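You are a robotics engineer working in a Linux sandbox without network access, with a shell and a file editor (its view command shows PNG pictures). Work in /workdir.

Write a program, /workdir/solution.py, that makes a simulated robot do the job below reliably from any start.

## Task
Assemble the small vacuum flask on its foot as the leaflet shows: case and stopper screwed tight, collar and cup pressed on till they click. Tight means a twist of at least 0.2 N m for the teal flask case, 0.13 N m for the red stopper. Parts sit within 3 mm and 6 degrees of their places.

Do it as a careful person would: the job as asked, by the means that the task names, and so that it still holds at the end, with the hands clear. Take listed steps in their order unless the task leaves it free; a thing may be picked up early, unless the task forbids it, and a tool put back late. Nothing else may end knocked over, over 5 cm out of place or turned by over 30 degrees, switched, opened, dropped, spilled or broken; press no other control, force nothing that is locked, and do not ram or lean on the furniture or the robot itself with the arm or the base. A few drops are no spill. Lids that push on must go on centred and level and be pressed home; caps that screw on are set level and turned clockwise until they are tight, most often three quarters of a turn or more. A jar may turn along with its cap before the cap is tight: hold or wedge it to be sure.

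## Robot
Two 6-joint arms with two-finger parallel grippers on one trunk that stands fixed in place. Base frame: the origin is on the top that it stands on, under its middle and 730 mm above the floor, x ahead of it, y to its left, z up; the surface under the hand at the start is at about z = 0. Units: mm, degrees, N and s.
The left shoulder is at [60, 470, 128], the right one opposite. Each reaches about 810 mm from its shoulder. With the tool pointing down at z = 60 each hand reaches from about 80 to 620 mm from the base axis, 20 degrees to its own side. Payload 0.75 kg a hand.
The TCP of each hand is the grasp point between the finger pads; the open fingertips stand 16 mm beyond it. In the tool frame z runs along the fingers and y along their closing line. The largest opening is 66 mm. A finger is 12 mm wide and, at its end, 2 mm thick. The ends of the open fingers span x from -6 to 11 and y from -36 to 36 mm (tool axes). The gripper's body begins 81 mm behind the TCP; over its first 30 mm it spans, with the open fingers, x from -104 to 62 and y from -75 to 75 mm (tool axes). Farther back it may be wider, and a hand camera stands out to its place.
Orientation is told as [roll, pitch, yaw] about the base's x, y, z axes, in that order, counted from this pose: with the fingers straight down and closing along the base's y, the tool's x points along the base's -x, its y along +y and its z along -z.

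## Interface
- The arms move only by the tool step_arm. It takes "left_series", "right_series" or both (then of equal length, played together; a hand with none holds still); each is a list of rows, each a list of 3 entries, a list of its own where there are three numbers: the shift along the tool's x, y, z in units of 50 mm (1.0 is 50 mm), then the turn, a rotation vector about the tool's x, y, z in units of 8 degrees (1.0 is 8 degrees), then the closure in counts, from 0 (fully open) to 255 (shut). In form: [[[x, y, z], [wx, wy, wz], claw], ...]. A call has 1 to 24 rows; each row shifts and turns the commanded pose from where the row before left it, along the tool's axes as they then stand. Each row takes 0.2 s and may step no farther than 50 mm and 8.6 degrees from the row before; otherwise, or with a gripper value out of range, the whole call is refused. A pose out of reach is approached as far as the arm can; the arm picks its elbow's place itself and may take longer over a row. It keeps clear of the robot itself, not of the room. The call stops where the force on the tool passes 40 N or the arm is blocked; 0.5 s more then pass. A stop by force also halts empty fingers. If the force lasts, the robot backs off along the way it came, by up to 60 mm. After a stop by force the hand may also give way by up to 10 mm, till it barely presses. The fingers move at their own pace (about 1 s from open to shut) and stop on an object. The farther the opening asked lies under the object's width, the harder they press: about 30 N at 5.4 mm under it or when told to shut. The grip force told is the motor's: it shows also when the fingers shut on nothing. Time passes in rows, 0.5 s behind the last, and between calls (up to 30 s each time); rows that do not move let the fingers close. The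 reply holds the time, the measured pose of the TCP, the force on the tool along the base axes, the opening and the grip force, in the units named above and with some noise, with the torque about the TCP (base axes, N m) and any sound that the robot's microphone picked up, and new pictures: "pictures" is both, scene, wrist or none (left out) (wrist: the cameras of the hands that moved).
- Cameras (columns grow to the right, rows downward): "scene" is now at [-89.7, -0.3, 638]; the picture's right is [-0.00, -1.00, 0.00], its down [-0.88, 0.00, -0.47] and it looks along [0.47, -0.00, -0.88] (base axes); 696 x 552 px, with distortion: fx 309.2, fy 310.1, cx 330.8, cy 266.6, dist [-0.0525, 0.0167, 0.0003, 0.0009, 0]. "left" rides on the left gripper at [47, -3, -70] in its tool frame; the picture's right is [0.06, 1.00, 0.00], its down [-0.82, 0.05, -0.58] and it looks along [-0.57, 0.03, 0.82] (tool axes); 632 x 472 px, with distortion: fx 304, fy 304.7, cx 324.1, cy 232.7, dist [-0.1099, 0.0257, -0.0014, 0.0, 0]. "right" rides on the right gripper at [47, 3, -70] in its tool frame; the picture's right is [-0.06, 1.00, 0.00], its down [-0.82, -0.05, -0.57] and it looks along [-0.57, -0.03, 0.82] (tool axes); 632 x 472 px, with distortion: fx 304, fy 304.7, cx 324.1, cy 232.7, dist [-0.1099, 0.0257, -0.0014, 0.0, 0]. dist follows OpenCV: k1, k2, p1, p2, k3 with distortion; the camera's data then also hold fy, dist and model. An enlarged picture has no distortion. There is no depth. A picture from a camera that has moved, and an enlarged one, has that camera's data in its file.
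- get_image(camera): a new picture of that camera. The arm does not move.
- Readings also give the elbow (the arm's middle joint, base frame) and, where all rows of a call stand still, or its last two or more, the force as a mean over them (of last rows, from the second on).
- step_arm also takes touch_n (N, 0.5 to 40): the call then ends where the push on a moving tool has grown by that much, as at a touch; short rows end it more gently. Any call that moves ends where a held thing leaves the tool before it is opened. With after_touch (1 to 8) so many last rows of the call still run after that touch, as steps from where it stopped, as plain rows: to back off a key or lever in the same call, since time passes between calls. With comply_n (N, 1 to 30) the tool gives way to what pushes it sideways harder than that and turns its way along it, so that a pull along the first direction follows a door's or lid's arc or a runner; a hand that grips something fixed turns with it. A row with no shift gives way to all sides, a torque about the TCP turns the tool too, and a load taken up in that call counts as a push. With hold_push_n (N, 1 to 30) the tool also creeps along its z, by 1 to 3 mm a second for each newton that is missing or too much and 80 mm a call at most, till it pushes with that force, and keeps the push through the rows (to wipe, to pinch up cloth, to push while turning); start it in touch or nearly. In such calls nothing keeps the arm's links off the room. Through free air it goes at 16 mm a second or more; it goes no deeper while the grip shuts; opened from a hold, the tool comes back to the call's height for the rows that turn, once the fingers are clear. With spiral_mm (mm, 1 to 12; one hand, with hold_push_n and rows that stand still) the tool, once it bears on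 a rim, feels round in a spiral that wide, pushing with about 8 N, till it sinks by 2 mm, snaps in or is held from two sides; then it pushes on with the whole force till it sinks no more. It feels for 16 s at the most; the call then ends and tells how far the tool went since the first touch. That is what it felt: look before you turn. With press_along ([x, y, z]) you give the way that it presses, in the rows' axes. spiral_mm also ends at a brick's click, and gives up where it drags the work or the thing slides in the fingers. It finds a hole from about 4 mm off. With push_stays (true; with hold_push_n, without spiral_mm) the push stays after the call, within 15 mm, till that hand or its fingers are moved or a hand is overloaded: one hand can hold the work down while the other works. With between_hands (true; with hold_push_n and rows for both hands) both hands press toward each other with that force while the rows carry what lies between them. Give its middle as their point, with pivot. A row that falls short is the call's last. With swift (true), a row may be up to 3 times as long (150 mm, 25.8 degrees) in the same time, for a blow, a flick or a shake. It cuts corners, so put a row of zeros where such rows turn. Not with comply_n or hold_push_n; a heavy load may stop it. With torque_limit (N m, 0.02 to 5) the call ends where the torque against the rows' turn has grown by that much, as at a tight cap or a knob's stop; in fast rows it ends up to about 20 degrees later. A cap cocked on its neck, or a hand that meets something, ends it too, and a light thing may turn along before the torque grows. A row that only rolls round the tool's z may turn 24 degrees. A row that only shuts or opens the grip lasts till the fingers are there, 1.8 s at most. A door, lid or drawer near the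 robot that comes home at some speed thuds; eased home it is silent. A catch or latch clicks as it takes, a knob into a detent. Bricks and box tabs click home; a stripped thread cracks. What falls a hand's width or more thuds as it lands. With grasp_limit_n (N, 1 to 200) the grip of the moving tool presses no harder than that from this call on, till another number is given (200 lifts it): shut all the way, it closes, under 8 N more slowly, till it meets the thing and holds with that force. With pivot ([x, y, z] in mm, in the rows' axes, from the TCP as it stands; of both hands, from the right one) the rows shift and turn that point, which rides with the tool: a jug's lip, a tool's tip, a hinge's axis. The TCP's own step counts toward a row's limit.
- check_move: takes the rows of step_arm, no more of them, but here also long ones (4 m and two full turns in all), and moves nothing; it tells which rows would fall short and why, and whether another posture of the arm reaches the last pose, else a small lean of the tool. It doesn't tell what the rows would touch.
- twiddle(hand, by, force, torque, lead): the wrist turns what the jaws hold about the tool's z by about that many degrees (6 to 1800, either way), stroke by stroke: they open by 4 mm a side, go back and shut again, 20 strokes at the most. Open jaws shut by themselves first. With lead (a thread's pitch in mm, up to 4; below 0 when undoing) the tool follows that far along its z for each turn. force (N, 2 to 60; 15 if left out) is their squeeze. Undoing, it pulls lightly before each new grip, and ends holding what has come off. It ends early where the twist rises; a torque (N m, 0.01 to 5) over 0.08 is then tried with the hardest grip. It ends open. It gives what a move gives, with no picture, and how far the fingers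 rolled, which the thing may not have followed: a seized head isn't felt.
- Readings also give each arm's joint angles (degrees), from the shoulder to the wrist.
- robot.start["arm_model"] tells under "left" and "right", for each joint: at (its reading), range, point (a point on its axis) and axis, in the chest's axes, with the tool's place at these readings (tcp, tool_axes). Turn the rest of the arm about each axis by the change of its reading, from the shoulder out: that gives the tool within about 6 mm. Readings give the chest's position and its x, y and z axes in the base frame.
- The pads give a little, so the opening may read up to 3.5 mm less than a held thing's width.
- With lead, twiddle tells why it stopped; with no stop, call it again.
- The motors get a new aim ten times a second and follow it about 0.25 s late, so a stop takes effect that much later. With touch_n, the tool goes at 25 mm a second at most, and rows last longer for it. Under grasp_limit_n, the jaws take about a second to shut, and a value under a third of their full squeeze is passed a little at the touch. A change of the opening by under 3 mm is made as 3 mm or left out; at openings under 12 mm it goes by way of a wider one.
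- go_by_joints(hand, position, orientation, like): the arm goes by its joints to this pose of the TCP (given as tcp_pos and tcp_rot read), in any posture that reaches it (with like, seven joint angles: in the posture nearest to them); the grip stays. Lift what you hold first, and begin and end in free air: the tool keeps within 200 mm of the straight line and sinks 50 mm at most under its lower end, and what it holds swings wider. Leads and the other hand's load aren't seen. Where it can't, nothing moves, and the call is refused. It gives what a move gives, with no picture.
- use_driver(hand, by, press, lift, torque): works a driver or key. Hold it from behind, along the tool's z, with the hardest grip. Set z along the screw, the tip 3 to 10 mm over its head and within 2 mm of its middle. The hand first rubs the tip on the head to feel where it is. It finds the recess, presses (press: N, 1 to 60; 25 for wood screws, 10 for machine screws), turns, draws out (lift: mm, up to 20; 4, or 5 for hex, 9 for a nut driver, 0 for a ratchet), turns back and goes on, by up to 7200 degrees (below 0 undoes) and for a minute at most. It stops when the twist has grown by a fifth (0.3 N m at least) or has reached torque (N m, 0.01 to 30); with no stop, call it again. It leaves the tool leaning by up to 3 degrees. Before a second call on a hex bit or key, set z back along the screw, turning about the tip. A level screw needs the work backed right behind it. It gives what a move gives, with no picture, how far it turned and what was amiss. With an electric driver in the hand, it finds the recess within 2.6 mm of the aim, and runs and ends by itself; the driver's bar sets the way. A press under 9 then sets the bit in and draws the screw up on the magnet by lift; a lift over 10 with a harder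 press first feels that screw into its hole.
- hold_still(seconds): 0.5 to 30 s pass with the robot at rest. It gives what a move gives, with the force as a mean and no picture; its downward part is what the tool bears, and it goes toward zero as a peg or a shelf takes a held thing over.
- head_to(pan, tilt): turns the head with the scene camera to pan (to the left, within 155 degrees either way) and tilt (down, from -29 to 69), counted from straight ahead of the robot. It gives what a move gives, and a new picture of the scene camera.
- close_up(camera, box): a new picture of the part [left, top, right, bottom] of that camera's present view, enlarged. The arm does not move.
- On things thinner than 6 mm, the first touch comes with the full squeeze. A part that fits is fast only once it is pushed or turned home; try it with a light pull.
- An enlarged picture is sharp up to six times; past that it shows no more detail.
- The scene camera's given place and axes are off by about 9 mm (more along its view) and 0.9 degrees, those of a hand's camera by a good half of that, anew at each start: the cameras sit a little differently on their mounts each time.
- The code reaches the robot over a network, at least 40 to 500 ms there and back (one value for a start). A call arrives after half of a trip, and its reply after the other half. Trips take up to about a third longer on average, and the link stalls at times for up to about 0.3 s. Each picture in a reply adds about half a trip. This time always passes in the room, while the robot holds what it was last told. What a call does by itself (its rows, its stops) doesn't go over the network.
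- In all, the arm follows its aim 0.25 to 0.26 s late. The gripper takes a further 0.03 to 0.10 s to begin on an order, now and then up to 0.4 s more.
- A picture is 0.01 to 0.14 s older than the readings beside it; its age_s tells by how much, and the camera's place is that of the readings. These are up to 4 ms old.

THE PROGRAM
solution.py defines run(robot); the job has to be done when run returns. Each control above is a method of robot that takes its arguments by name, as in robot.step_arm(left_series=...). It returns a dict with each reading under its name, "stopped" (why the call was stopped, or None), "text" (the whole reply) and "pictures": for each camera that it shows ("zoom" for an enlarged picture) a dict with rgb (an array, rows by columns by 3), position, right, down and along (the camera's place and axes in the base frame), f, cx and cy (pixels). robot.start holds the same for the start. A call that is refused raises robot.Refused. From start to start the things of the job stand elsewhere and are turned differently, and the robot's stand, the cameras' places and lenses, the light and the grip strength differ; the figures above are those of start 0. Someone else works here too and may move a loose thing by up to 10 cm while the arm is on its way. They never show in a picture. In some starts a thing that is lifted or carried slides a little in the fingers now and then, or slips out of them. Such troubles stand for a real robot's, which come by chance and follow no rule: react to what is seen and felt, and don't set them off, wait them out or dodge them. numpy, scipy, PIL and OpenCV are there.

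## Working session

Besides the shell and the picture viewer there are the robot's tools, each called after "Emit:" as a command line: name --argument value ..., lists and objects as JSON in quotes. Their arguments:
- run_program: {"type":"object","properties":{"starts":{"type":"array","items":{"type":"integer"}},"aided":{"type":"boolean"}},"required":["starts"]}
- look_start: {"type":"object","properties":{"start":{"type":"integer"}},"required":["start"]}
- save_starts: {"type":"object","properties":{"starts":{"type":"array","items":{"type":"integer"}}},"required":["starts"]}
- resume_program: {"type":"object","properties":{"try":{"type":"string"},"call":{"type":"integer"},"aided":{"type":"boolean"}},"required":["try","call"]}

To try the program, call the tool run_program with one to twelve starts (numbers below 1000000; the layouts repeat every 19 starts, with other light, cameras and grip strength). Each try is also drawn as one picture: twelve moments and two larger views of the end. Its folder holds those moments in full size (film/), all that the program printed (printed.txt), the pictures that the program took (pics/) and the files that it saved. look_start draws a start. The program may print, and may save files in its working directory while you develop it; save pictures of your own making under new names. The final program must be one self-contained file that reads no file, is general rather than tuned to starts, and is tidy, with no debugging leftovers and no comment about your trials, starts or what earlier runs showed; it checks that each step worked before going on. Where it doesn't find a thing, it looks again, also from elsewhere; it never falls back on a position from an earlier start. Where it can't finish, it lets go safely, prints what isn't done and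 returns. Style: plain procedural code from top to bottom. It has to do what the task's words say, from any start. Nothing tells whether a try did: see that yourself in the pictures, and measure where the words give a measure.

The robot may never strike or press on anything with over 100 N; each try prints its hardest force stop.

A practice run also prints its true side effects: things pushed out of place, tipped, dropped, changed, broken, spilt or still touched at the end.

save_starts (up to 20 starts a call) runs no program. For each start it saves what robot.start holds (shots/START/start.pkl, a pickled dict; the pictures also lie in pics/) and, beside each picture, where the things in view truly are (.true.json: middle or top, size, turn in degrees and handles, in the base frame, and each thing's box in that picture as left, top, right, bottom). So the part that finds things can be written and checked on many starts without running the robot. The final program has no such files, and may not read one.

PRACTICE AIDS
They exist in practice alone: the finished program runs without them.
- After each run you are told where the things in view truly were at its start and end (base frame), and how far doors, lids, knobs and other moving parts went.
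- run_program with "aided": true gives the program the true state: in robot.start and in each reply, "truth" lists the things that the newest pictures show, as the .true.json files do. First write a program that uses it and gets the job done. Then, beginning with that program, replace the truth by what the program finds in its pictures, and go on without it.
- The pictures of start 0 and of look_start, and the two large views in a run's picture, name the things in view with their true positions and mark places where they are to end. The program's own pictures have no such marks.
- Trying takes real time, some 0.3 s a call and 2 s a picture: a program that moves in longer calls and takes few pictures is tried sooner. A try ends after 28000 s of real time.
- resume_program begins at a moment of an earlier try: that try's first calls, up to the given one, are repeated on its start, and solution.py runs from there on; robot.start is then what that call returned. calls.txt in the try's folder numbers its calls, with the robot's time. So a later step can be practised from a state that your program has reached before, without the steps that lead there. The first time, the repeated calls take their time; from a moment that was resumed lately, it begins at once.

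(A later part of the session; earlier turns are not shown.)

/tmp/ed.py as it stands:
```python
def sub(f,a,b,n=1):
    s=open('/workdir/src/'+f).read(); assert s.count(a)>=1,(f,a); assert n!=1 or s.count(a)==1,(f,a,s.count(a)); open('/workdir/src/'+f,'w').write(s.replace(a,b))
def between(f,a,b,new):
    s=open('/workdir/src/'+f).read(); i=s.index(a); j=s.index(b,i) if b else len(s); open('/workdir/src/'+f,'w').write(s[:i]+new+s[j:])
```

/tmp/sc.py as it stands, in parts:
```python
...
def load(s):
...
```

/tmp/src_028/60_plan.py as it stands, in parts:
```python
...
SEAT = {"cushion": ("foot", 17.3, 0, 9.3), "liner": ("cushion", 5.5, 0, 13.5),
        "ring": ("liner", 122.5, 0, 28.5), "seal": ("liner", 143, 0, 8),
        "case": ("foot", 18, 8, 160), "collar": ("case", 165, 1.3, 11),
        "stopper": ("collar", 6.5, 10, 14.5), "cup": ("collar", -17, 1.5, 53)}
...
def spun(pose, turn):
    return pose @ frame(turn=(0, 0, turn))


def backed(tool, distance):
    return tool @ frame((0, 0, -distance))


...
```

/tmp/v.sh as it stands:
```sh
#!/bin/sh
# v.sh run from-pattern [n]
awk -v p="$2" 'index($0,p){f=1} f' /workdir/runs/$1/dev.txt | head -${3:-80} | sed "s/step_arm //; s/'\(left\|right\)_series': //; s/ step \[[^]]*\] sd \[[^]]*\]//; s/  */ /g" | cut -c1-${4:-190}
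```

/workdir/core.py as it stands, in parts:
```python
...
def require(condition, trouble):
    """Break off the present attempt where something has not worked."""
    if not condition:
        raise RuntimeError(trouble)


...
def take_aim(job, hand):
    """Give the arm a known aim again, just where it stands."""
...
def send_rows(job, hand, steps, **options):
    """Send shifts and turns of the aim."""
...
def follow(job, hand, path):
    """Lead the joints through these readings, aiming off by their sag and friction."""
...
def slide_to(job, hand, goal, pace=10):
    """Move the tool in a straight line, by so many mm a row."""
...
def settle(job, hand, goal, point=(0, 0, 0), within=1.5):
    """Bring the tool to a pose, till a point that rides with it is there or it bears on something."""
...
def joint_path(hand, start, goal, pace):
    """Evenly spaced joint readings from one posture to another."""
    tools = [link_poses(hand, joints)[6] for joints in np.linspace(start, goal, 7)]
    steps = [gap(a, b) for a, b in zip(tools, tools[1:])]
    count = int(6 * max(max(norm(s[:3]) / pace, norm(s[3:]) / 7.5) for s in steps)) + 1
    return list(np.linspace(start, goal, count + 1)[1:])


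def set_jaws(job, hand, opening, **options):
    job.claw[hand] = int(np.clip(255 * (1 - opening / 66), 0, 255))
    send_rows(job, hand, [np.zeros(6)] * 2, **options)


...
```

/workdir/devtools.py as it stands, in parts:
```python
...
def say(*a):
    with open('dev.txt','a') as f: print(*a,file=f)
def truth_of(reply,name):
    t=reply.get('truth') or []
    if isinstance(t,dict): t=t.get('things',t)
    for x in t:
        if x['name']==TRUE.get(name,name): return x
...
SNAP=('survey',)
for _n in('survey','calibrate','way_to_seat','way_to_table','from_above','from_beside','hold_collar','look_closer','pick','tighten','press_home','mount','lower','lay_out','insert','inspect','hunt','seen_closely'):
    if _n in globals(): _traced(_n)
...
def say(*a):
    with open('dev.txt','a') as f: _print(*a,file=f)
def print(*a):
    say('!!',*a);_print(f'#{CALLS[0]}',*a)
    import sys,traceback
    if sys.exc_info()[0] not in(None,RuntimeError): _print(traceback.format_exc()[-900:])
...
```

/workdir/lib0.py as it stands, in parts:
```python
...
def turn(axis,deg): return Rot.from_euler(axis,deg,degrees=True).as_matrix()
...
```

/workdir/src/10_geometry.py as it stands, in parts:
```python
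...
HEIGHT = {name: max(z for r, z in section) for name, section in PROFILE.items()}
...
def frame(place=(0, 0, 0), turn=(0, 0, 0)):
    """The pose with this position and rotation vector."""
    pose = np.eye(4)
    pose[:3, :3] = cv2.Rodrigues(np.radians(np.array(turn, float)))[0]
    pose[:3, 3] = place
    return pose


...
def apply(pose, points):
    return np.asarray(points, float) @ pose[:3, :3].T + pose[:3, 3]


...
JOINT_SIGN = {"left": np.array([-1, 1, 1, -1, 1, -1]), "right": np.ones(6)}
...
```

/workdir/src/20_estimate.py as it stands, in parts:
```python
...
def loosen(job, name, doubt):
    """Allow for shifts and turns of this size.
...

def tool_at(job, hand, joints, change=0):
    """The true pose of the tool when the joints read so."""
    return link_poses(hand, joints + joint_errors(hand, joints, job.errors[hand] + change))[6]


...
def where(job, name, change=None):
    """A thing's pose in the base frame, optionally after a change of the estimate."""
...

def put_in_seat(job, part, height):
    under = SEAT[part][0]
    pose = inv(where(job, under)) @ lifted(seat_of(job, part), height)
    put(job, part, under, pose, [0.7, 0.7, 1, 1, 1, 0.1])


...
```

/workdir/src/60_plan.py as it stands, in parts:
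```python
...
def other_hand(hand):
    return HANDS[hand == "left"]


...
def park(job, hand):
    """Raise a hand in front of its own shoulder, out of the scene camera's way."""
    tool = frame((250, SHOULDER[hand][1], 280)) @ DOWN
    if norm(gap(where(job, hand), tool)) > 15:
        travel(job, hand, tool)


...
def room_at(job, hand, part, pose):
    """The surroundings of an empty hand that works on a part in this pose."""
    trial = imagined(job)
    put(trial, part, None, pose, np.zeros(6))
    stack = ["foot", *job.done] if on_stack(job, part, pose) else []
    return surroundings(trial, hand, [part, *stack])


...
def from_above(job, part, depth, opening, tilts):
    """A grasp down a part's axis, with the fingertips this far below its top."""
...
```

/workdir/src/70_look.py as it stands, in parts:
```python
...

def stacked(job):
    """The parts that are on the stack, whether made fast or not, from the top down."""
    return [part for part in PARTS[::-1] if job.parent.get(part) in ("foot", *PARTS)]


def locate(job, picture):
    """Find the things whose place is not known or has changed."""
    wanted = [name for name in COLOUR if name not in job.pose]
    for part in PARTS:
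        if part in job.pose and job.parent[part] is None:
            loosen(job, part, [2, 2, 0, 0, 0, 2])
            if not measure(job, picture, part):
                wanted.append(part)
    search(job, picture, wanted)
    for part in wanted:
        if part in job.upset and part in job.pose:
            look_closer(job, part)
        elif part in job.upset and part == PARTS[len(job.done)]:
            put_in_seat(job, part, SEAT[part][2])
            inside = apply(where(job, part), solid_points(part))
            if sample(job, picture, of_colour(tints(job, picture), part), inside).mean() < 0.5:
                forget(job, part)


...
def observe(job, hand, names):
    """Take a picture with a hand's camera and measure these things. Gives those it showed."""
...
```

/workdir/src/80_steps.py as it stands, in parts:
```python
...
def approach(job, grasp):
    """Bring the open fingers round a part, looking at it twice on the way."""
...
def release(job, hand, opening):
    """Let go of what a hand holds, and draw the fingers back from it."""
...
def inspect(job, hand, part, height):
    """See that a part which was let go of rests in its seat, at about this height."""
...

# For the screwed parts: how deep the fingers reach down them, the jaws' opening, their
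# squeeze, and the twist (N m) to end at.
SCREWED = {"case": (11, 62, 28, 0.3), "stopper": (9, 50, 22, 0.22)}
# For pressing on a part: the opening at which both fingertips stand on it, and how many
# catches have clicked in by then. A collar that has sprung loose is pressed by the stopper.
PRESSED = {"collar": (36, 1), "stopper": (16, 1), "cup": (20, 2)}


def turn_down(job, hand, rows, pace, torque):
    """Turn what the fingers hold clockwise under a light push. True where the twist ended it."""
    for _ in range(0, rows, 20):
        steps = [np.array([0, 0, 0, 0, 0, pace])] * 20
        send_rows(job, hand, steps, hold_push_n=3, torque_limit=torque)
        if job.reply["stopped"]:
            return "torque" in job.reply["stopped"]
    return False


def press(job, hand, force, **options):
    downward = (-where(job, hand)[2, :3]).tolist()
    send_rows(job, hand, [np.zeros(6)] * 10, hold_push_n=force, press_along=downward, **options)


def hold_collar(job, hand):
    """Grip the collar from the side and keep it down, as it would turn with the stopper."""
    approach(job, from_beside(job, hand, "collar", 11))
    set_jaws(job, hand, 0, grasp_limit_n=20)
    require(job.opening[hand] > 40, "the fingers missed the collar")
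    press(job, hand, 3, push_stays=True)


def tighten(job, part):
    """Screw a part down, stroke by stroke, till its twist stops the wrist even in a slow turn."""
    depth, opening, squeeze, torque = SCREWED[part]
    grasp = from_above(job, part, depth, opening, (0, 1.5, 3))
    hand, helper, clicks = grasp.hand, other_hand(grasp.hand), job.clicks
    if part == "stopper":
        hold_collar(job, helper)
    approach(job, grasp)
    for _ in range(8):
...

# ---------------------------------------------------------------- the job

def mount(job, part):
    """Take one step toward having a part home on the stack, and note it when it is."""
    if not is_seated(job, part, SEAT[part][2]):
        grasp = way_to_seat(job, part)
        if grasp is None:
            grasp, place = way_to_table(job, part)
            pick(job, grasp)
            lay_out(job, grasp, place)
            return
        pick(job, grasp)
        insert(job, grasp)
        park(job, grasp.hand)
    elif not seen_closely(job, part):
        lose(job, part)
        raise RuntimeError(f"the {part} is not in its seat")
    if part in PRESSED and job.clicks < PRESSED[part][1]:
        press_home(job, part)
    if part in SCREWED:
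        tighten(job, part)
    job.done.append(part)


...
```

```bash
cd /workdir; /tmp/v.sh 033_start4 "> hold_collar" 70 300 | sed "s/'press_along': \[[^]]*\]//" | cut -c1-170
```

```text
> hold_collar right
> from_beside right collar 11
< from_beside part=collar tilt=-90 opening=66 back=55 cost=1.0 hand=right turn=300 cpu 0.1
 #393 669.0s r {2} at [ 246.5 -469.8 279.8] F [0.6, 0.4, -0.4] open 66.0 grip 0.2 
 #394 673.3s r {18} at [278.6 27.5 191.8] F [-2.3, -2.9, 0.2] open 66.0 grip 0.0 
 131@395 right collar share 0.91 n 194 surprise 2.0 est-true [-0.14 0.72 -0.02] tilt 0.2/0
 #396 675.5s r {2} at [269.2 46.1 191.8] F [-1.1, -3.6, 1.4] open 66.0 grip 0.1 
 132@397 right collar share 0.94 n 186 surprise 1.4 est-true [-0.26 0.78 1.47] tilt 0.1/0
 #398 678.1s r {4} at [252.2 74.5 193.2] F [-1.6, -3.0, 0.8] open 66.0 grip 0.1 
 #399 679.0s r {1} at [252.9 75.2 191.1] F [-1.4, -1.4, 0.8] open 66.0 grip 0.2 
 #400 679.9s r {1} at [253.4 74.6 190. ] F [2.1, 1.8, -0.3] open 66.0 grip 0.0 
 #401 680.9s r {1} at [253.3 73.1 188.8] F [2.3, 3.4, -1.9] open 66.0 grip 0.1 
 #402 681.8s r {1} at [253.8 73.5 190. ] F [0.8, 2.6, -2.0] open 66.0 grip 0.0 
 #403 682.6s r {1} at [253.9 73.6 190.3] F [2.3, 1.8, -2.2] open 66.0 grip 0.1 
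 #404 683.5s r {1} at [254.3 74. 192.6] F [2.6, 3.3, -1.2] open 66.0 grip 0.0 
 #405 685.4s r {2, 'grasp_limit_n': 20} at [254.1 73.8 192.9] F [1.8, 2.9, 0.0] open 47.2 grip 19.0 
 #406 688.1s r {10, 'hold_push_n': 3, , 'push_stays': True} at [252.6 73.2 192.4] F [0.1, -0.2, 3.6] open 47.2 grip 19.2 
< hold_collar None cpu 0.4
 #407 689.4s l {2} at [248.1 468.5 278.3] F [1.1, 0.4, 1.0] open 49.8 grip 0.1 
 #408 693.1s l {15} at [251.5 83.3 281.3] F [-2.6, 4.5, -4.0] open 49.8 grip 0.1 
 133@409 left stopper share 0.68 n 210 surprise 1.1 est-true [-1.08 0.31 1.91] tilt 0.8/0
 #410 695.6s l {3} at [248.1 79.3 257.7] F [2.8, -4.2, 2.4] open 49.8 grip 0.2 
 134@411 left stopper share 0.70 n 210 surprise 0.6 est-true [-0.99 1.2 1.89] tilt 1.3/0
 #412 698.0s l {3} at [247.2 80.2 236.3] F [2.9, -4.0, 1.9] open 49.8 grip 0.0 
 #413 698.9s l {1} at [247.2 80.4 235.3] F [1.3, -3.0, 0.4] open 49.8 grip 0.0 
 #414 704.0s l {22} at [247.1 80.9 235. ] F [1.4, -2.0, 1.1] open 49.8 grip 0.1 
 135@415 left foot share 0.85 n 143 surprise 0.4 est-true [-0.26 0.65 -2.97] tilt 0.1/0
 136@415 left stopper share 0.62 n 210 surprise 1.5 est-true [-1.31 1.9 0.93] tilt 2.0/0
 #416 706.1s l {1} at [248.2 80.4 232.7] F [2.8, -5.1, 1.7] open 49.8 grip 0.0 
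 #417 707.0s l {1} at [247.3 81.8 233.3] F [0.0, 0.1, -1.9] open 49.8 grip 0.0 
 #418 707.9s l {1} at [246.1 80.9 234.6] F [-0.1, 0.3, -0.6] open 49.8 grip 0.0 
 #419 709.6s l {2, 'grasp_limit_n': 22} at [246.7 80.4 236.5] F [0.1, 1.5, -0.1] open 36.9 grip 19.1 
 #420 714.3s l {20, 'hold_push_n': 3, 'torque_limit': 0.22} at [247.4 80.3 234.9] F [1.5, -1.2, 8.6] open 37.0 grip 20.6 
 #421 719.1s l {20, 'hold_push_n': 3, 'torque_limit': 0.22} at [246.3 80.4 233.2] F [0.2, 2.0, 0.0] open 36.9 grip 19.4 
 #422 723.8s l {20, 'hold_push_n': 3, 'torque_limit': 0.22} at [247.3 80.5 232.7] F [1.4, -0.2, 11.6] open 36.9 grip 19.1 heard: pop
 TURN False j6 -139.9 T [0.21, 0.05, 0.09] helper [0.0, -1.9, 5.2] 192.8 [('stopper', 210.0, -24.0), ('collar', 194.0, 49.0), ('case', 105.0, -101.0), ('foot', 15.0, -91.
 #423 724.7s go_by_joints l {} at [247.4 80.5 232.8] F [0.6, 1.2, 3.2] open 36.9 grip 18.6 
 #424 726.0s l {2} at [247.2 80.4 233. ] F [-0.3, 1.2, -0.3] open 49.9 grip 0.0 
 #425 727.1s l {2} at [247.2 80.4 233.2] F [0.6, 0.9, 0.4] open 49.9 grip 0.2 
 #426 728.8s l {5} at [245.2 84. 278.2] F [-1.5, 3.7, -3.6] open 49.9 grip 0.0 
 #427 730.0s r {2} at [252.8 72.5 191.8] F [1.2, 0.7, -0.3] open 66.0 grip 0.1 
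 #428 731.7s r {5} at [273.2 33.7 177.8] F [2.2, 3.8, -2.1] open 66.0 grip 0.0 
!! Trouble: the collar has sprung loose.
 #429 737.3s l {24} at [274.9 440.2 288.6] F [2.6, -0.2, 1.6] open 49.9 grip 0.0 
 #430 738.6s l {3} at [251. 469.1 280.8] F [2.4, 0.3, 2.3] open 49.9 grip 0.1 
 #431 739.5s go_by_joints r {} at [273.5 32. 179.1] F [-0.7, -0.8, -1.3] open 66.0 grip 0.1 
 #432 743.9s r {18} at [ 250.8 -470. 278.2] F [3.0, 0.7, 0.7] open 66.0 grip 0.1 
> survey
< survey None cpu 0.3
> mount stopper
SEATED stopper 10 True [-1.2 -1. 9.6] 2.0 ([250.0, 80.0, 211.0], 0)
> seen_closely stopper
 #437 748.9s l {14} at [225.1 121.2 305.8] F [-1.9, 3.2, -2.1] open 49.9 grip 0.0 
 137@438 left stopper share 0.78 n 209 surprise 1.6 est-true [-1.26 0.77 1.81] tilt 1.8/0
 #439 753.5s l {14} at [251.2 469.3 279.6] F [2.8, 0.4, 2.1] open 49.9 grip 0.0 
< seen_closely True cpu 0.2
> press_home stopper
> from_above stopper -4 16
< from_above part=stopper tilt=0 opening=16 back=45 cost=0.7 hand=left turn=300 cpu 0.5
 #440 756.1s l {2} at [249.1 470. 279.7] F [0.9, -0.7, 1.0] open 16.5 grip 0.0 
 #441 759.8s l {15} at [248.4 83.5 294.7] F [-2.3, 3.6, -3.0] open 16.5 grip 0.1 
 138@442 left stopper share 0.70 n 209 surprise 0.7 est-true [-1.39 0.37 1.75] tilt 1.8/0
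 #443 762.2s l {3} at [245.2 80.4 269.1] F [2.9, -4.6, 2.7] open 16.5 grip 0.1 
 #444 763.1s l {1} at [246.1 81.2 270.1] F [2.0, -4.7, 1.7] open 16.5 grip 0.0 
 139@445 left stopper share 0.73 n 171 surprise 0.9 est-true [-1.33 0.22 1.59] tilt 1.8/0
 #446 765.5s l {3} at [247.9 81. 248. ] F [1.4, -4.1, 1.2] open 16.5 grip 0.0 
 #447 766.4s l {1} at [247.7 81.5 247.7] F [0.9, -3.3, 0.6] open 16.5 grip 0.1 
 #448 769.1s l {10, 'hold_push_n': 8, } at [247.4 82.2 243.7] F [1.0, -3.5, 10.5] open 16.5 grip 0.0 
 #449 771.8s l {10, 'hold_push_n': 16, } at [247.2 82.9 243.3] F [1.1, -1.8, 17.8] open 16.5 grip 0.1 
 #450 774.5s l {10, 'hold_push_n': 23, } at [247.2 83.8 243.1] F [0.4, -2.1, 24.5] open 16.5 grip 0.0 
```

```bash
cd /workdir; python3 - <<'E'
import pickle,glob
for f in sorted(glob.glob('runs/033_start4/m1[2-5]*.pkl'))[5:30]:
    t=pickle.load(open(f,'rb'))[4];t=t.get('things',t) if isinstance(t,dict) else t
    print(f[-16:],[(x['name'][-6:],x['centre'],x['tilt'],x['yaw'],x.get('size')) for x in t if x['name'][-6:] in('collar','topper')])
E
grep -n -i "pop\|snap" runs/033_start4/calls.txt | cut -c1-200 | head; sed -n 480,492p runs/033_start4/calls.txt | cut -c1-150
```

```text
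m125_stopper.pkl [('collar', [250.0, 80.0, 193.0], 0, 49.0, [49.0, 48.0, 21.0]), ('topper', [250.0, 81.0, 222.0], 3, -82.0, [38.0, 38.0, 29.0])]
t4/m126_foot.pkl [('collar', [250.0, 80.0, 193.0], 0, 49.0, [49.0, 48.0, 21.0]), ('topper', [250.0, 81.0, 222.0], 3, -82.0, [38.0, 38.0, 29.0])]
t4/m127_case.pkl [('collar', [250.0, 80.0, 193.0], 0, 49.0, [49.0, 48.0, 21.0]), ('topper', [250.0, 81.0, 222.0], 3, -82.0, [38.0, 38.0, 29.0])]
/m128_collar.pkl [('collar', [250.0, 80.0, 193.0], 0, 49.0, [49.0, 48.0, 21.0]), ('topper', [250.0, 81.0, 222.0], 3, -82.0, [38.0, 38.0, 29.0])]
t4/m129_foot.pkl [('collar', [250.0, 80.0, 193.0], 0, 50.0, [49.0, 48.0, 21.0]), ('topper', [250.0, 80.0, 212.0], 0, -82.0, [38.0, 38.0, 29.0])]
m130_stopper.pkl [('collar', [250.0, 80.0, 193.0], 0, 50.0, [49.0, 48.0, 21.0]), ('topper', [250.0, 80.0, 212.0], 0, -82.0, [38.0, 38.0, 29.0])]
/m131_collar.pkl [('collar', [250.0, 80.0, 193.0], 0, 50.0, [49.0, 48.0, 21.0]), ('topper', [250.0, 80.0, 212.0], 0, -82.0, [38.0, 38.0, 29.0])]
/m132_collar.pkl [('collar', [250.0, 80.0, 193.0], 0, 50.0, [49.0, 48.0, 21.0]), ('topper', [250.0, 80.0, 212.0], 0, -82.0, [38.0, 38.0, 29.0])]
m133_stopper.pkl [('collar', [249.0, 80.0, 193.0], 0, 50.0, [49.0, 48.0, 21.0]), ('topper', [249.0, 80.0, 212.0], 0, -82.0, [38.0, 38.0, 29.0])]
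m134_stopper.pkl [('collar', [249.0, 79.0, 193.0], 0, 49.0, [49.0, 48.0, 21.0]), ('topper', [249.0, 79.0, 212.0], 0, -82.0, [38.0, 38.0, 29.0])]
t4/m135_foot.pkl [('collar', [249.0, 79.0, 193.0], 0, 49.0, [49.0, 48.0, 21.0]), ('topper', [249.0, 79.0, 212.0], 0, -82.0, [38.0, 38.0, 29.0])]
m136_stopper.pkl [('collar', [249.0, 79.0, 193.0], 0, 49.0, [49.0, 48.0, 21.0]), ('topper', [249.0, 79.0, 212.0], 0, -82.0, [38.0, 38.0, 29.0])]
m137_stopper.pkl [('collar', [250.0, 80.0, 194.0], 0, 49.0, [49.0, 48.0, 21.0]), ('topper', [250.0, 80.0, 211.0], 0, -25.0, [38.0, 38.0, 29.0])]
m138_stopper.pkl [('collar', [250.0, 80.0, 194.0], 0, 49.0, [49.0, 48.0, 21.0]), ('topper', [250.0, 80.0, 211.0], 0, -25.0, [38.0, 38.0, 29.0])]
m139_stopper.pkl [('collar', [250.0, 80.0, 194.0], 0, 49.0, [49.0, 48.0, 21.0]), ('topper', [250.0, 80.0, 211.0], 0, -25.0, [38.0, 38.0, 29.0])]
m140_stopper.pkl [('collar', [250.0, 80.0, 194.0], 0, 49.0, [49.0, 48.0, 21.0]), ('topper', [250.0, 80.0, 211.0], 0, -24.0, [38.0, 38.0, 29.0])]
m141_stopper.pkl [('collar', [250.0, 80.0, 194.0], 0, 49.0, [49.0, 48.0, 21.0]), ('topper', [250.0, 80.0, 211.0], 0, -24.0, [38.0, 38.0, 29.0])]
m142_stopper.pkl [('collar', [250.0, 80.0, 194.0], 0, 49.0, [49.0, 48.0, 21.0]), ('topper', [250.0, 80.0, 211.0], 0, -24.0, [38.0, 38.0, 29.0])]
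m143_stopper.pkl [('collar', [250.0, 80.0, 193.0], 0, 50.0, [49.0, 48.0, 21.0]), ('topper', [250.0, 80.0, 210.0], 0, -23.0, [38.0, 38.0, 29.0])]
m144_stopper.pkl [('collar', [250.0, 80.0, 193.0], 0, 50.0, [49.0, 48.0, 21.0]), ('topper', [250.0, 80.0, 210.0], 0, -23.0, [38.0, 38.0, 29.0])]
m145_stopper.pkl [('collar', [250.0, 80.0, 193.0], 0, 50.0, [49.0, 48.0, 21.0]), ('topper', [250.0, 80.0, 210.0], 0, -23.0, [38.0, 38.0, 29.0])]
m146_stopper.pkl [('collar', [250.0, 79.0, 193.0], 0, 50.0, [49.0, 48.0, 21.0]), ('topper', [250.0, 79.0, 210.0], 0, -23.0, [38.0, 38.0, 29.0])]
m147_stopper.pkl [('collar', [250.0, 79.0, 193.0], 0, 50.0, [49.0, 48.0, 21.0]), ('topper', [250.0, 79.0, 210.0], 0, -23.0, [38.0, 38.0, 29.0])]
m148_stopper.pkl [('collar', [250.0, 79.0, 193.0], 0, 50.0, [49.0, 48.0, 21.0]), ('topper', [250.0, 79.0, 210.0], 0, -23.0, [38.0, 38.0, 29.0])]
m149_stopper.pkl [('collar', [251.0, 80.0, 193.0], 0, 50.0, [49.0, 48.0, 21.0]), ('topper', [251.0, 80.0, 210.0], 0, -23.0, [38.0, 38.0, 29.0])]
480 828.0 s close_up
481 828.2 s close_up
482 828.5 s close_up
483 828.8 s close_up
484 832.7 s step_arm
485 833.5 s step_arm
486 837.3 s step_arm
487 840.2 s step_arm
488 843.7 s step_arm
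489 844.6 s step_arm
490 846.1 s step_arm
491 847.0 s step_arm
492 848.5 s step_arm
```

```bash
cd /workdir; /tmp/v.sh 033_start4 "#448 " 78 300 | sed "s/'press_along': \[[^]]*\]//" | grep -v "^[<>]" | grep "hold_push\|share\|go_by\|!!" | cut -c1-150; python3 - <<'E'
import pickle,glob
for f in sorted(glob.glob('/workdir/runs/033_start4/m1[5-9]*.pkl'))[::3]:
    t=pickle.load(open(f,'rb'))[4];t=t.get('things',t) if isinstance(t,dict) else t
    print(f[-16:],[(x['name'][-6:],x['centre'],x['tilt'],x['yaw']) for x in t if x['name'][-6:] in('collar','topper','k case')])
E
```

```text
 #448 769.1s l {10, 'hold_push_n': 8, } at [247.4 82.2 243.7] F [1.0, -3.5, 10.5] open 16.5 grip 0.0 
 #449 771.8s l {10, 'hold_push_n': 16, } at [247.2 82.9 243.3] F [1.1, -1.8, 17.8] open 16.5 grip 0.1 
 #450 774.5s l {10, 'hold_push_n': 23, } at [247.2 83.8 243.1] F [0.4, -2.1, 24.5] open 16.5 grip 0.0 
 #451 777.1s l {10, 'hold_push_n': 30, } at [247.3 83.9 243.2] F [-0.5, -0.8, 32.7] open 16.5 grip 0.0 
 #452 778.1s go_by_joints l {} at [246.8 84. 244.5] F [-1.3, 0.1, 3.9] open 16.5 grip 0.0 
!! Trouble: pressing on the stopper brought no click.
 140@462 left stopper share 0.77 n 207 surprise 1.3 est-true [-1.31 1.16 1.59] tilt 1.7/0
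 141@466 left stopper share 0.77 n 211 surprise 0.6 est-true [-1.07 1.19 1.78] tilt 1.7/0
 142@468 left stopper share 0.65 n 171 surprise 0.9 est-true [-1.14 1.23 2.4 ] tilt 1.7/0
 #471 810.7s l {10, 'hold_push_n': 8, } at [247.3 86. 246.1] F [-0.4, 0.5, 9.7] open 16.1 grip 0.6 
 #472 813.4s l {10, 'hold_push_n': 16, } at [247.4 85.5 245.7] F [0.3, 0.5, 18.6] open 16.1 grip 0.0 
 #473 816.1s l {10, 'hold_push_n': 23, } at [247.6 85.1 245.2] F [0.2, 0.9, 26.6] open 16.1 grip 0.1 
 #474 818.8s l {10, 'hold_push_n': 30, } at [248. 84.5 244.7] F [-1.3, 2.0, 33.2] open 16.1 grip 0.2 
 #475 819.8s go_by_joints l {} at [247.7 84.1 245.5] F [-1.5, 1.1, 5.6] open 16.1 grip 0.1 
!! Trouble: pressing on the stopper brought no click.
 143@485 left stopper share 0.77 n 209 surprise 2.1 est-true [-0.68 0.73 1.82] tilt 1.6/0
 144@489 left stopper share 0.75 n 214 surprise 1.2 est-true [-0.85 0.79 1.84] tilt 1.6/0
 145@491 left stopper share 0.69 n 177 surprise 0.8 est-true [-0.9 0.63 2.57] tilt 1.6/0
 #499 856.5s l {10, 'hold_push_n': 8, } at [245.3 87.2 245. ] F [-0.7, 0.9, 8.3] open 15.9 grip 0.0 
 #500 859.2s l {10, 'hold_push_n': 16, } at [245.9 86.5 245.3] F [-0.7, 1.1, 19.0] open 15.9 grip 0.0 
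 #501 861.9s l {10, 'hold_push_n': 23, } at [246. 85.9 245.2] F [-0.7, 1.8, 26.2] open 15.9 grip 0.0 
 #502 864.6s l {10, 'hold_push_n': 30, } at [246.1 85.7 245.2] F [-1.4, 3.5, 32.7] open 15.9 grip 0.0 
 #503 865.5s go_by_joints l {} at [246. 85.5 246.1] F [0.3, 0.4, 4.9] open 15.9 grip 0.0 
!! Trouble: pressing on the stopper brought no click.
m150_stopper.pkl [('k case', [252.0, 91.0, 105.0], 0, -100.0), ('collar', [251.0, 80.0, 193.0], 0, 50.0), ('topper', [251.0, 80.0, 210.0], 0, -23.0)]
m153_stopper.pkl [('k case', [252.0, 91.0, 105.0], 0, -100.0), ('collar', [251.0, 80.0, 193.0], 0, 50.0), ('topper', [251.0, 80.0, 210.0], 0, -23.0)]
m156_stopper.pkl [('k case', [252.0, 91.0, 105.0], 0, -100.0), ('collar', [251.0, 80.0, 193.0], 0, 50.0), ('topper', [251.0, 80.0, 210.0], 0, -23.0)]
m159_stopper.pkl [('k case', [252.0, 92.0, 105.0], 0, -100.0), ('collar', [251.0, 81.0, 193.0], 0, 50.0), ('topper', [251.0, 81.0, 210.0], 0, -23.0)]
m162_stopper.pkl [('k case', [252.0, 92.0, 105.0], 0, -100.0), ('collar', [251.0, 81.0, 193.0], 0, 50.0), ('topper', [251.0, 81.0, 210.0], 0, -24.0)]
m165_stopper.pkl [('k case', [252.0, 91.0, 105.0], 0, -100.0), ('collar', [251.0, 80.0, 193.0], 0, 50.0), ('topper', [251.0, 80.0, 210.0], 0, -24.0)]
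m168_stopper.pkl [('k case', [252.0, 91.0, 105.0], 0, -100.0), ('collar', [251.0, 80.0, 193.0], 0, 50.0), ('topper', [251.0, 80.0, 210.0], 0, -23.0)]
m171_stopper.pkl [('k case', [252.0, 91.0, 105.0], 0, -100.0), ('collar', [251.0, 80.0, 193.0], 0, 50.0), ('topper', [251.0, 80.0, 210.0], 0, -23.0)]
m174_stopper.pkl [('k case', [252.0, 92.0, 105.0], 0, -100.0), ('collar', [251.0, 81.0, 193.0], 0, 50.0), ('topper', [251.0, 81.0, 210.0], 0, -23.0)]
m177_stopper.pkl [('k case', [252.0, 92.0, 105.0], 0, -100.0), ('collar', [251.0, 81.0, 193.0], 0, 50.0), ('topper', [251.0, 81.0, 210.0], 0, -23.0)]
```

```bash
cd /workdir; python3 - <<'E'
exec(open('/tmp/ed.py').read())
between('80_steps.py','# For the screwed parts','def turn_down','''# For the screwed parts: how deep the fingers reach down them, the jaws' opening, their
# squeeze, and the twist (N m) to end at.
SCREWED = {"case": (11, 62, 28, 0.3), "stopper": (9, 50, 20, 0.22)}
# How many catches have to have clicked in when a part is done.
CLICKS = {"collar": 1, "stopper": 1, "cup": 2}


''')
between('80_steps.py','def tighten','# ---------------------------------------------------------------- the job','''def screw(job, grasp, squeeze, strokes, lowest=-np.inf):
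    """Turn a part, stroke by stroke, till it is this low or its twist stops even a slow turn."""
    hand, part, clicks = grasp.hand, grasp.part, job.clicks
    torque, tight = SCREWED[part][3], False
    approach(job, grasp)
    for _ in range(strokes):
        joints = job.joints[hand]
        wound = np.r_[joints[:5], -160 * JOINT_SIGN[hand][5]]
        follow(job, hand, joint_path(hand, joints, wound, 35))
        loosen(job, part, [0.5, 0.5, 3, 0.3, 0.3, 0])
        observe(job, hand, ["foot", part])
        pose = upright(part, where(job, part))
        if pose[2, 3] < SEAT[part][1] + lowest:
            break
        tool = spun(pose, grasp.turn) @ grasp.tool
        rolled = inv(tool) @ where(job, hand)
        settle(job, hand, spun(tool, np.degrees(np.arctan2(rolled[1, 0], rolled[0, 0]))), within=1)
        set_jaws(job, hand, 0, grasp_limit_n=squeeze)
        require(job.opening[hand] > grasp.opening - 25, f"the fingers missed the {part}")
        tight = turn_down(job, hand, 60, 5, torque) and turn_down(job, hand, 20, 1, torque)
        take_aim(job, hand)
        set_jaws(job, hand, grasp.opening)
        if tight or job.clicks < clicks:
            break
    release(job, hand, grasp.opening)
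    require(job.clicks >= clicks, "the collar has sprung loose")
    return tight


def tighten(job, part):
    """Screw a part tight. The stopper is first run down lightly, so as not to cock the collar."""
    depth, opening, squeeze, _ = SCREWED[part]
    grasp = from_above(job, part, depth, opening, (0, 1.5, 3))
    hand, helper = grasp.hand, other_hand(grasp.hand)
    if part == "stopper":
        screw(job, grasp, 8, 4, 1.5)
        park(job, hand)
        hold_collar(job, helper)
    require(screw(job, grasp, squeeze, 8), f"the {part} does not get tight")
    if part == "stopper":
        release(job, helper, 66)
    inspect(job, hand, part, 0)


def press_home(job, part):
    """Press on a part with both fingertips, harder and harder, till it clicks."""
    opening = 20 if part == "cup" else 42 if "stopper" in stacked(job) else 36
    grasp = from_above(job, part, -4, opening, (0, 10, -10, 20, -20))
    hand = grasp.hand
    approach(job, grasp)
    for force in (8, 16, 23, 30):
        if job.clicks < CLICKS[part]:
            press(job, hand, force)
    take_aim(job, hand)
    slide_to(job, hand, backed(hand, where(job, hand), 12))
    release(job, hand, 60)
    require(job.clicks >= CLICKS[part], f"the {part} did not click")
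    inspect(job, hand, part, 0)
    park(job, hand)


''')
sub('80_steps.py','''    if part in PRESSED and job.clicks < PRESSED[part][1]:
        press_home(job, part)
    if part in SCREWED:
        tighten(job, part)
''','''    if job.clicks < CLICKS.get(part, 0):
        press_home(job, "collar" if part == "stopper" else part)
    if part in SCREWED:
        tighten(job, part)
    require(job.clicks >= CLICKS.get(part, 0), "the collar has sprung loose")
''')
sub('60_plan.py','stack = ["foot", *job.done] if','stack = ["foot", *stacked(job)] if')
s=open('src/70_look.py').read();i=s.index('def stacked');j=s.index('def locate');fn=s[i:j];open('src/70_look.py','w').write(s[:i]+s[j:])
sub('20_estimate.py','def put_in_seat',fn+'def put_in_seat')
sub('20_estimate.py','def tool_at','''def upright(name, pose):
    """The pose of a thing that stands straight, with its top in the same place."""
    return frame(apply(pose, (0, 0, HEIGHT[name])) - [0, 0, HEIGHT[name]])


def tool_at''')
E
cat > /tmp/h2.py <<'E'

_td=turn_down;PULL=[1]
def turn_down(job,hand,rows,pace,torque):
    r=_td(job,hand,rows,pace,torque)
    if PULL[0] and 'collar' in job.done:
        PULL[0]=0;set_jaws(job,hand,0,grasp_limit_n=25);take_aim(job,hand)
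        for k in range(12):
            send_rows(job,hand,[np.array([0,0,-.7,1.0,0,0])]);say('PULL',truth_of(job.reply,'collar'),job.reply[hand+'_torque'])
            if job.clicks<1: break
    return r
E
sed -i "s/'pick','tighten'/'pick','screw','tighten'/" devtools.py; ./build.sh devtools.py /tmp/h2.py
```

```text
(no output)
```

Emit:
run_program --starts '[4,10]' --aided true

```text
start 4: the program ran to its end; ended at 567 s after 327 calls; force stops 0; side effects: none; picture: runs/034_start4/film.png
truly, at the start (base frame, mm): black liner cushion middle [241.0, -145.0, 10.0], turned 88.0 degrees; silvered glass liner middle [391.0, 288.0, 24.0], turned -127.0 degrees; orange shoulder ring middle [281.0, -32.0, 7.0], turned -81.0 degrees; white mouth seal middle [201.0, 391.0, 6.0], turned -88.0 degrees; teal flask case middle [107.0, -135.0, 24.0], turned -36.0 degrees; cream pouring collar middle [360.0, -44.0, 11.0], turned 59.0 degrees; red stopper middle [414.0, 73.0, 15.0], turned -51.0 degrees; cream cup middle [335.0, -280.0, 29.0], turned 68.0 degrees; flask foot middle [250.0, 80.0, 16.0], turned -90.0 degrees; flask leaflet middle [574.0, 80.0, 133.0], turned -90.0 degrees
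truly, at the end (base frame, mm): black liner cushion middle [250.0, 80.0, 27.0], turned 59.0 degrees; silvered glass liner middle [218.0, -60.0, 27.0], turned -154.0 degrees; orange shoulder ring middle [245.0, -115.0, 29.0], turned 27.0 degrees; white mouth seal middle [250.0, -126.0, 29.0], turned -153.0 degrees; teal flask case middle [214.0, -77.0, 24.0], turned 27.0 degrees; cream pouring collar middle [455.0, 3.0, 11.0], turned 113.0 degrees; red stopper middle [414.0, 73.0, 15.0], turned -51.0 degrees; cream cup middle [335.0, -280.0, 29.0], turned 68.0 degrees; flask foot middle [250.0, 80.0, 16.0], turned -90.0 degrees; burnt flower die middle [220.0, 690.0, 16.0], turned -90.0 degrees; flask leaflet middle [574.0, 80.0, 133.0], turned -90.0 degrees
#97 Trouble: the liner sits badly in the fingers.
#270 Trouble: the case sits badly in the fingers.
#271 Trouble: there is no place to put the case down.
#272 Trouble: there is no place to put the case down.
#273 Trouble: there is no place to put the case down.
#274 Trouble: there is no place to put the case down.
#275 Trouble: there is no place to put the case down.
#276 Trouble: there is no place to put the case down.
#277 Trouble: there is no place to put the case down.
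#278 Trouble: there is no place to put the case down.
#279 Trouble: there is no place to put the case down.
#280 Trouble: there is no place to put the case down.
#281 Trouble: there is no place to put the case down.
#282 Trouble: there is no place to put the case down.
#283 Trouble: there is no place to put the case down.
#284 Trouble: there is no place to put the case down.
#285 Trouble: there is no place to put the case down.
#286 Trouble: there is no place to put the case down.
#287 Trouble: there is no place to put the case down.
#288 Trouble: there is no place to put the case down.
#289 Trouble: there is no place to put the case down.
#290 Trouble: there is no place to put the case down.
#290 Trouble: there is no place to put the case down.
#290 Trouble: there is no place to put the case down.
#290 Trouble: there is no place to put the case down.
#290 Trouble: there is no place to put the case down.
#290 Trouble: there is no place to put the case down.
#290 Trouble: there is no place to put the case down.
#290 Trouble: there is no place to put the case down.
#290 Trouble: there is no place to put the case down.
#290 Trouble: there is no place to put the case down.
#290 Trouble: there is no place to put the case down.
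#290 Trouble: there is no place to put the case down.
#290 Trouble: there is no place to put the case down.
#290 Trouble: there is no place to put the case down.
#290 Trouble: there is no place to put the case down.
#327 Not done: case, collar, stopper, cup.

start 10: the program ran to its end; ended at 1063 s after 630 calls; force stops 0; side effects: none; picture: runs/034_start10/film.png
truly, at the start (base frame, mm): black liner cushion middle [395.0, -142.0, 10.0], turned -42.0 degrees; silvered glass liner middle [215.0, 184.0, 24.0], turned 86.0 degrees; orange shoulder ring middle [384.0, 121.0, 7.0], turned -108.0 degrees; white mouth seal middle [122.0, -61.0, 6.0], turned -114.0 degrees; teal flask case middle [210.0, -276.0, 24.0], turned 112.0 degrees; cream pouring collar middle [373.0, -230.0, 11.0], turned 108.0 degrees; red stopper middle [118.0, -142.0, 15.0], turned 114.0 degrees; cream cup middle [362.0, -53.0, 29.0], turned -139.0 degrees; flask foot middle [250.0, -70.0, 16.0], turned -90.0 degrees; flask leaflet middle [562.0, -112.0, 133.0], turned -90.0 degrees
truly, at the end (base frame, mm): teal flask case middle [256.0, -60.0, 105.0], turned -118.0 degrees; cream cup middle [250.0, -70.0, 194.0], turned 153.0 degrees; burnt flower die middle [220.0, 540.0, 16.0], turned -90.0 degrees; silver foil guide middle [260.0, 720.0, 40.0], turned -90.0 degrees; new flower die middle [260.0, 720.0, 32.0], turned -90.0 degrees; black die frame middle [260.0, 720.0, 29.0], turned -90.0 degrees; foil head leaflet middle [573.0, 720.0, 133.0], turned -90.0 degrees
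#438 Trouble: the collar has sprung loose.
#618 Trouble: the cup sits askew.
#630 The flask is assembled.
```

```bash
cd /workdir; ls; ls runs | tail -20; wc -l src/*.py; cat /tmp/v.sh; cat build.sh
```

```text
__pycache__
build.sh
core.py
dev
devtools.py
fing.py
lib0.py
meas.py
mkstate.py
mont.py
pics
plate.py
runs
shots
solution.py
src
start0
sysid.py
sysid2.py
026_start5
027_start5
028_start0
028_start1
028_start2
028_start3
029_start0
030_start5
031_start0
031_start4
032_start4
032_start6
032_start7
032_start8
033_start4
033_start6
033_start8
033_start9
034_start10
034_start4
  216 src/10_geometry.py
  189 src/20_estimate.py
  279 src/30_outline.py
  212 src/40_find.py
  147 src/50_motion.py
  320 src/60_plan.py
  186 src/70_look.py
  329 src/80_steps.py
 1878 total
#!/bin/sh
# v.sh run from-pattern [n]
awk -v p="$2" 'index($0,p){f=1} f' /workdir/runs/$1/dev.txt | head -${3:-80} | sed "s/step_arm //; s/'\(left\|right\)_series': //; s/ step \[[^]]*\] sd \[[^]]*\]//; s/  */ /g" | cut -c1-${4:-190}
#!/bin/sh
# usage: build.sh [extra files...]
cd /workdir; cat src/[0-9]*.py > core.py; cat core.py "$@" > solution.py; python3 -m py_compile solution.py
```

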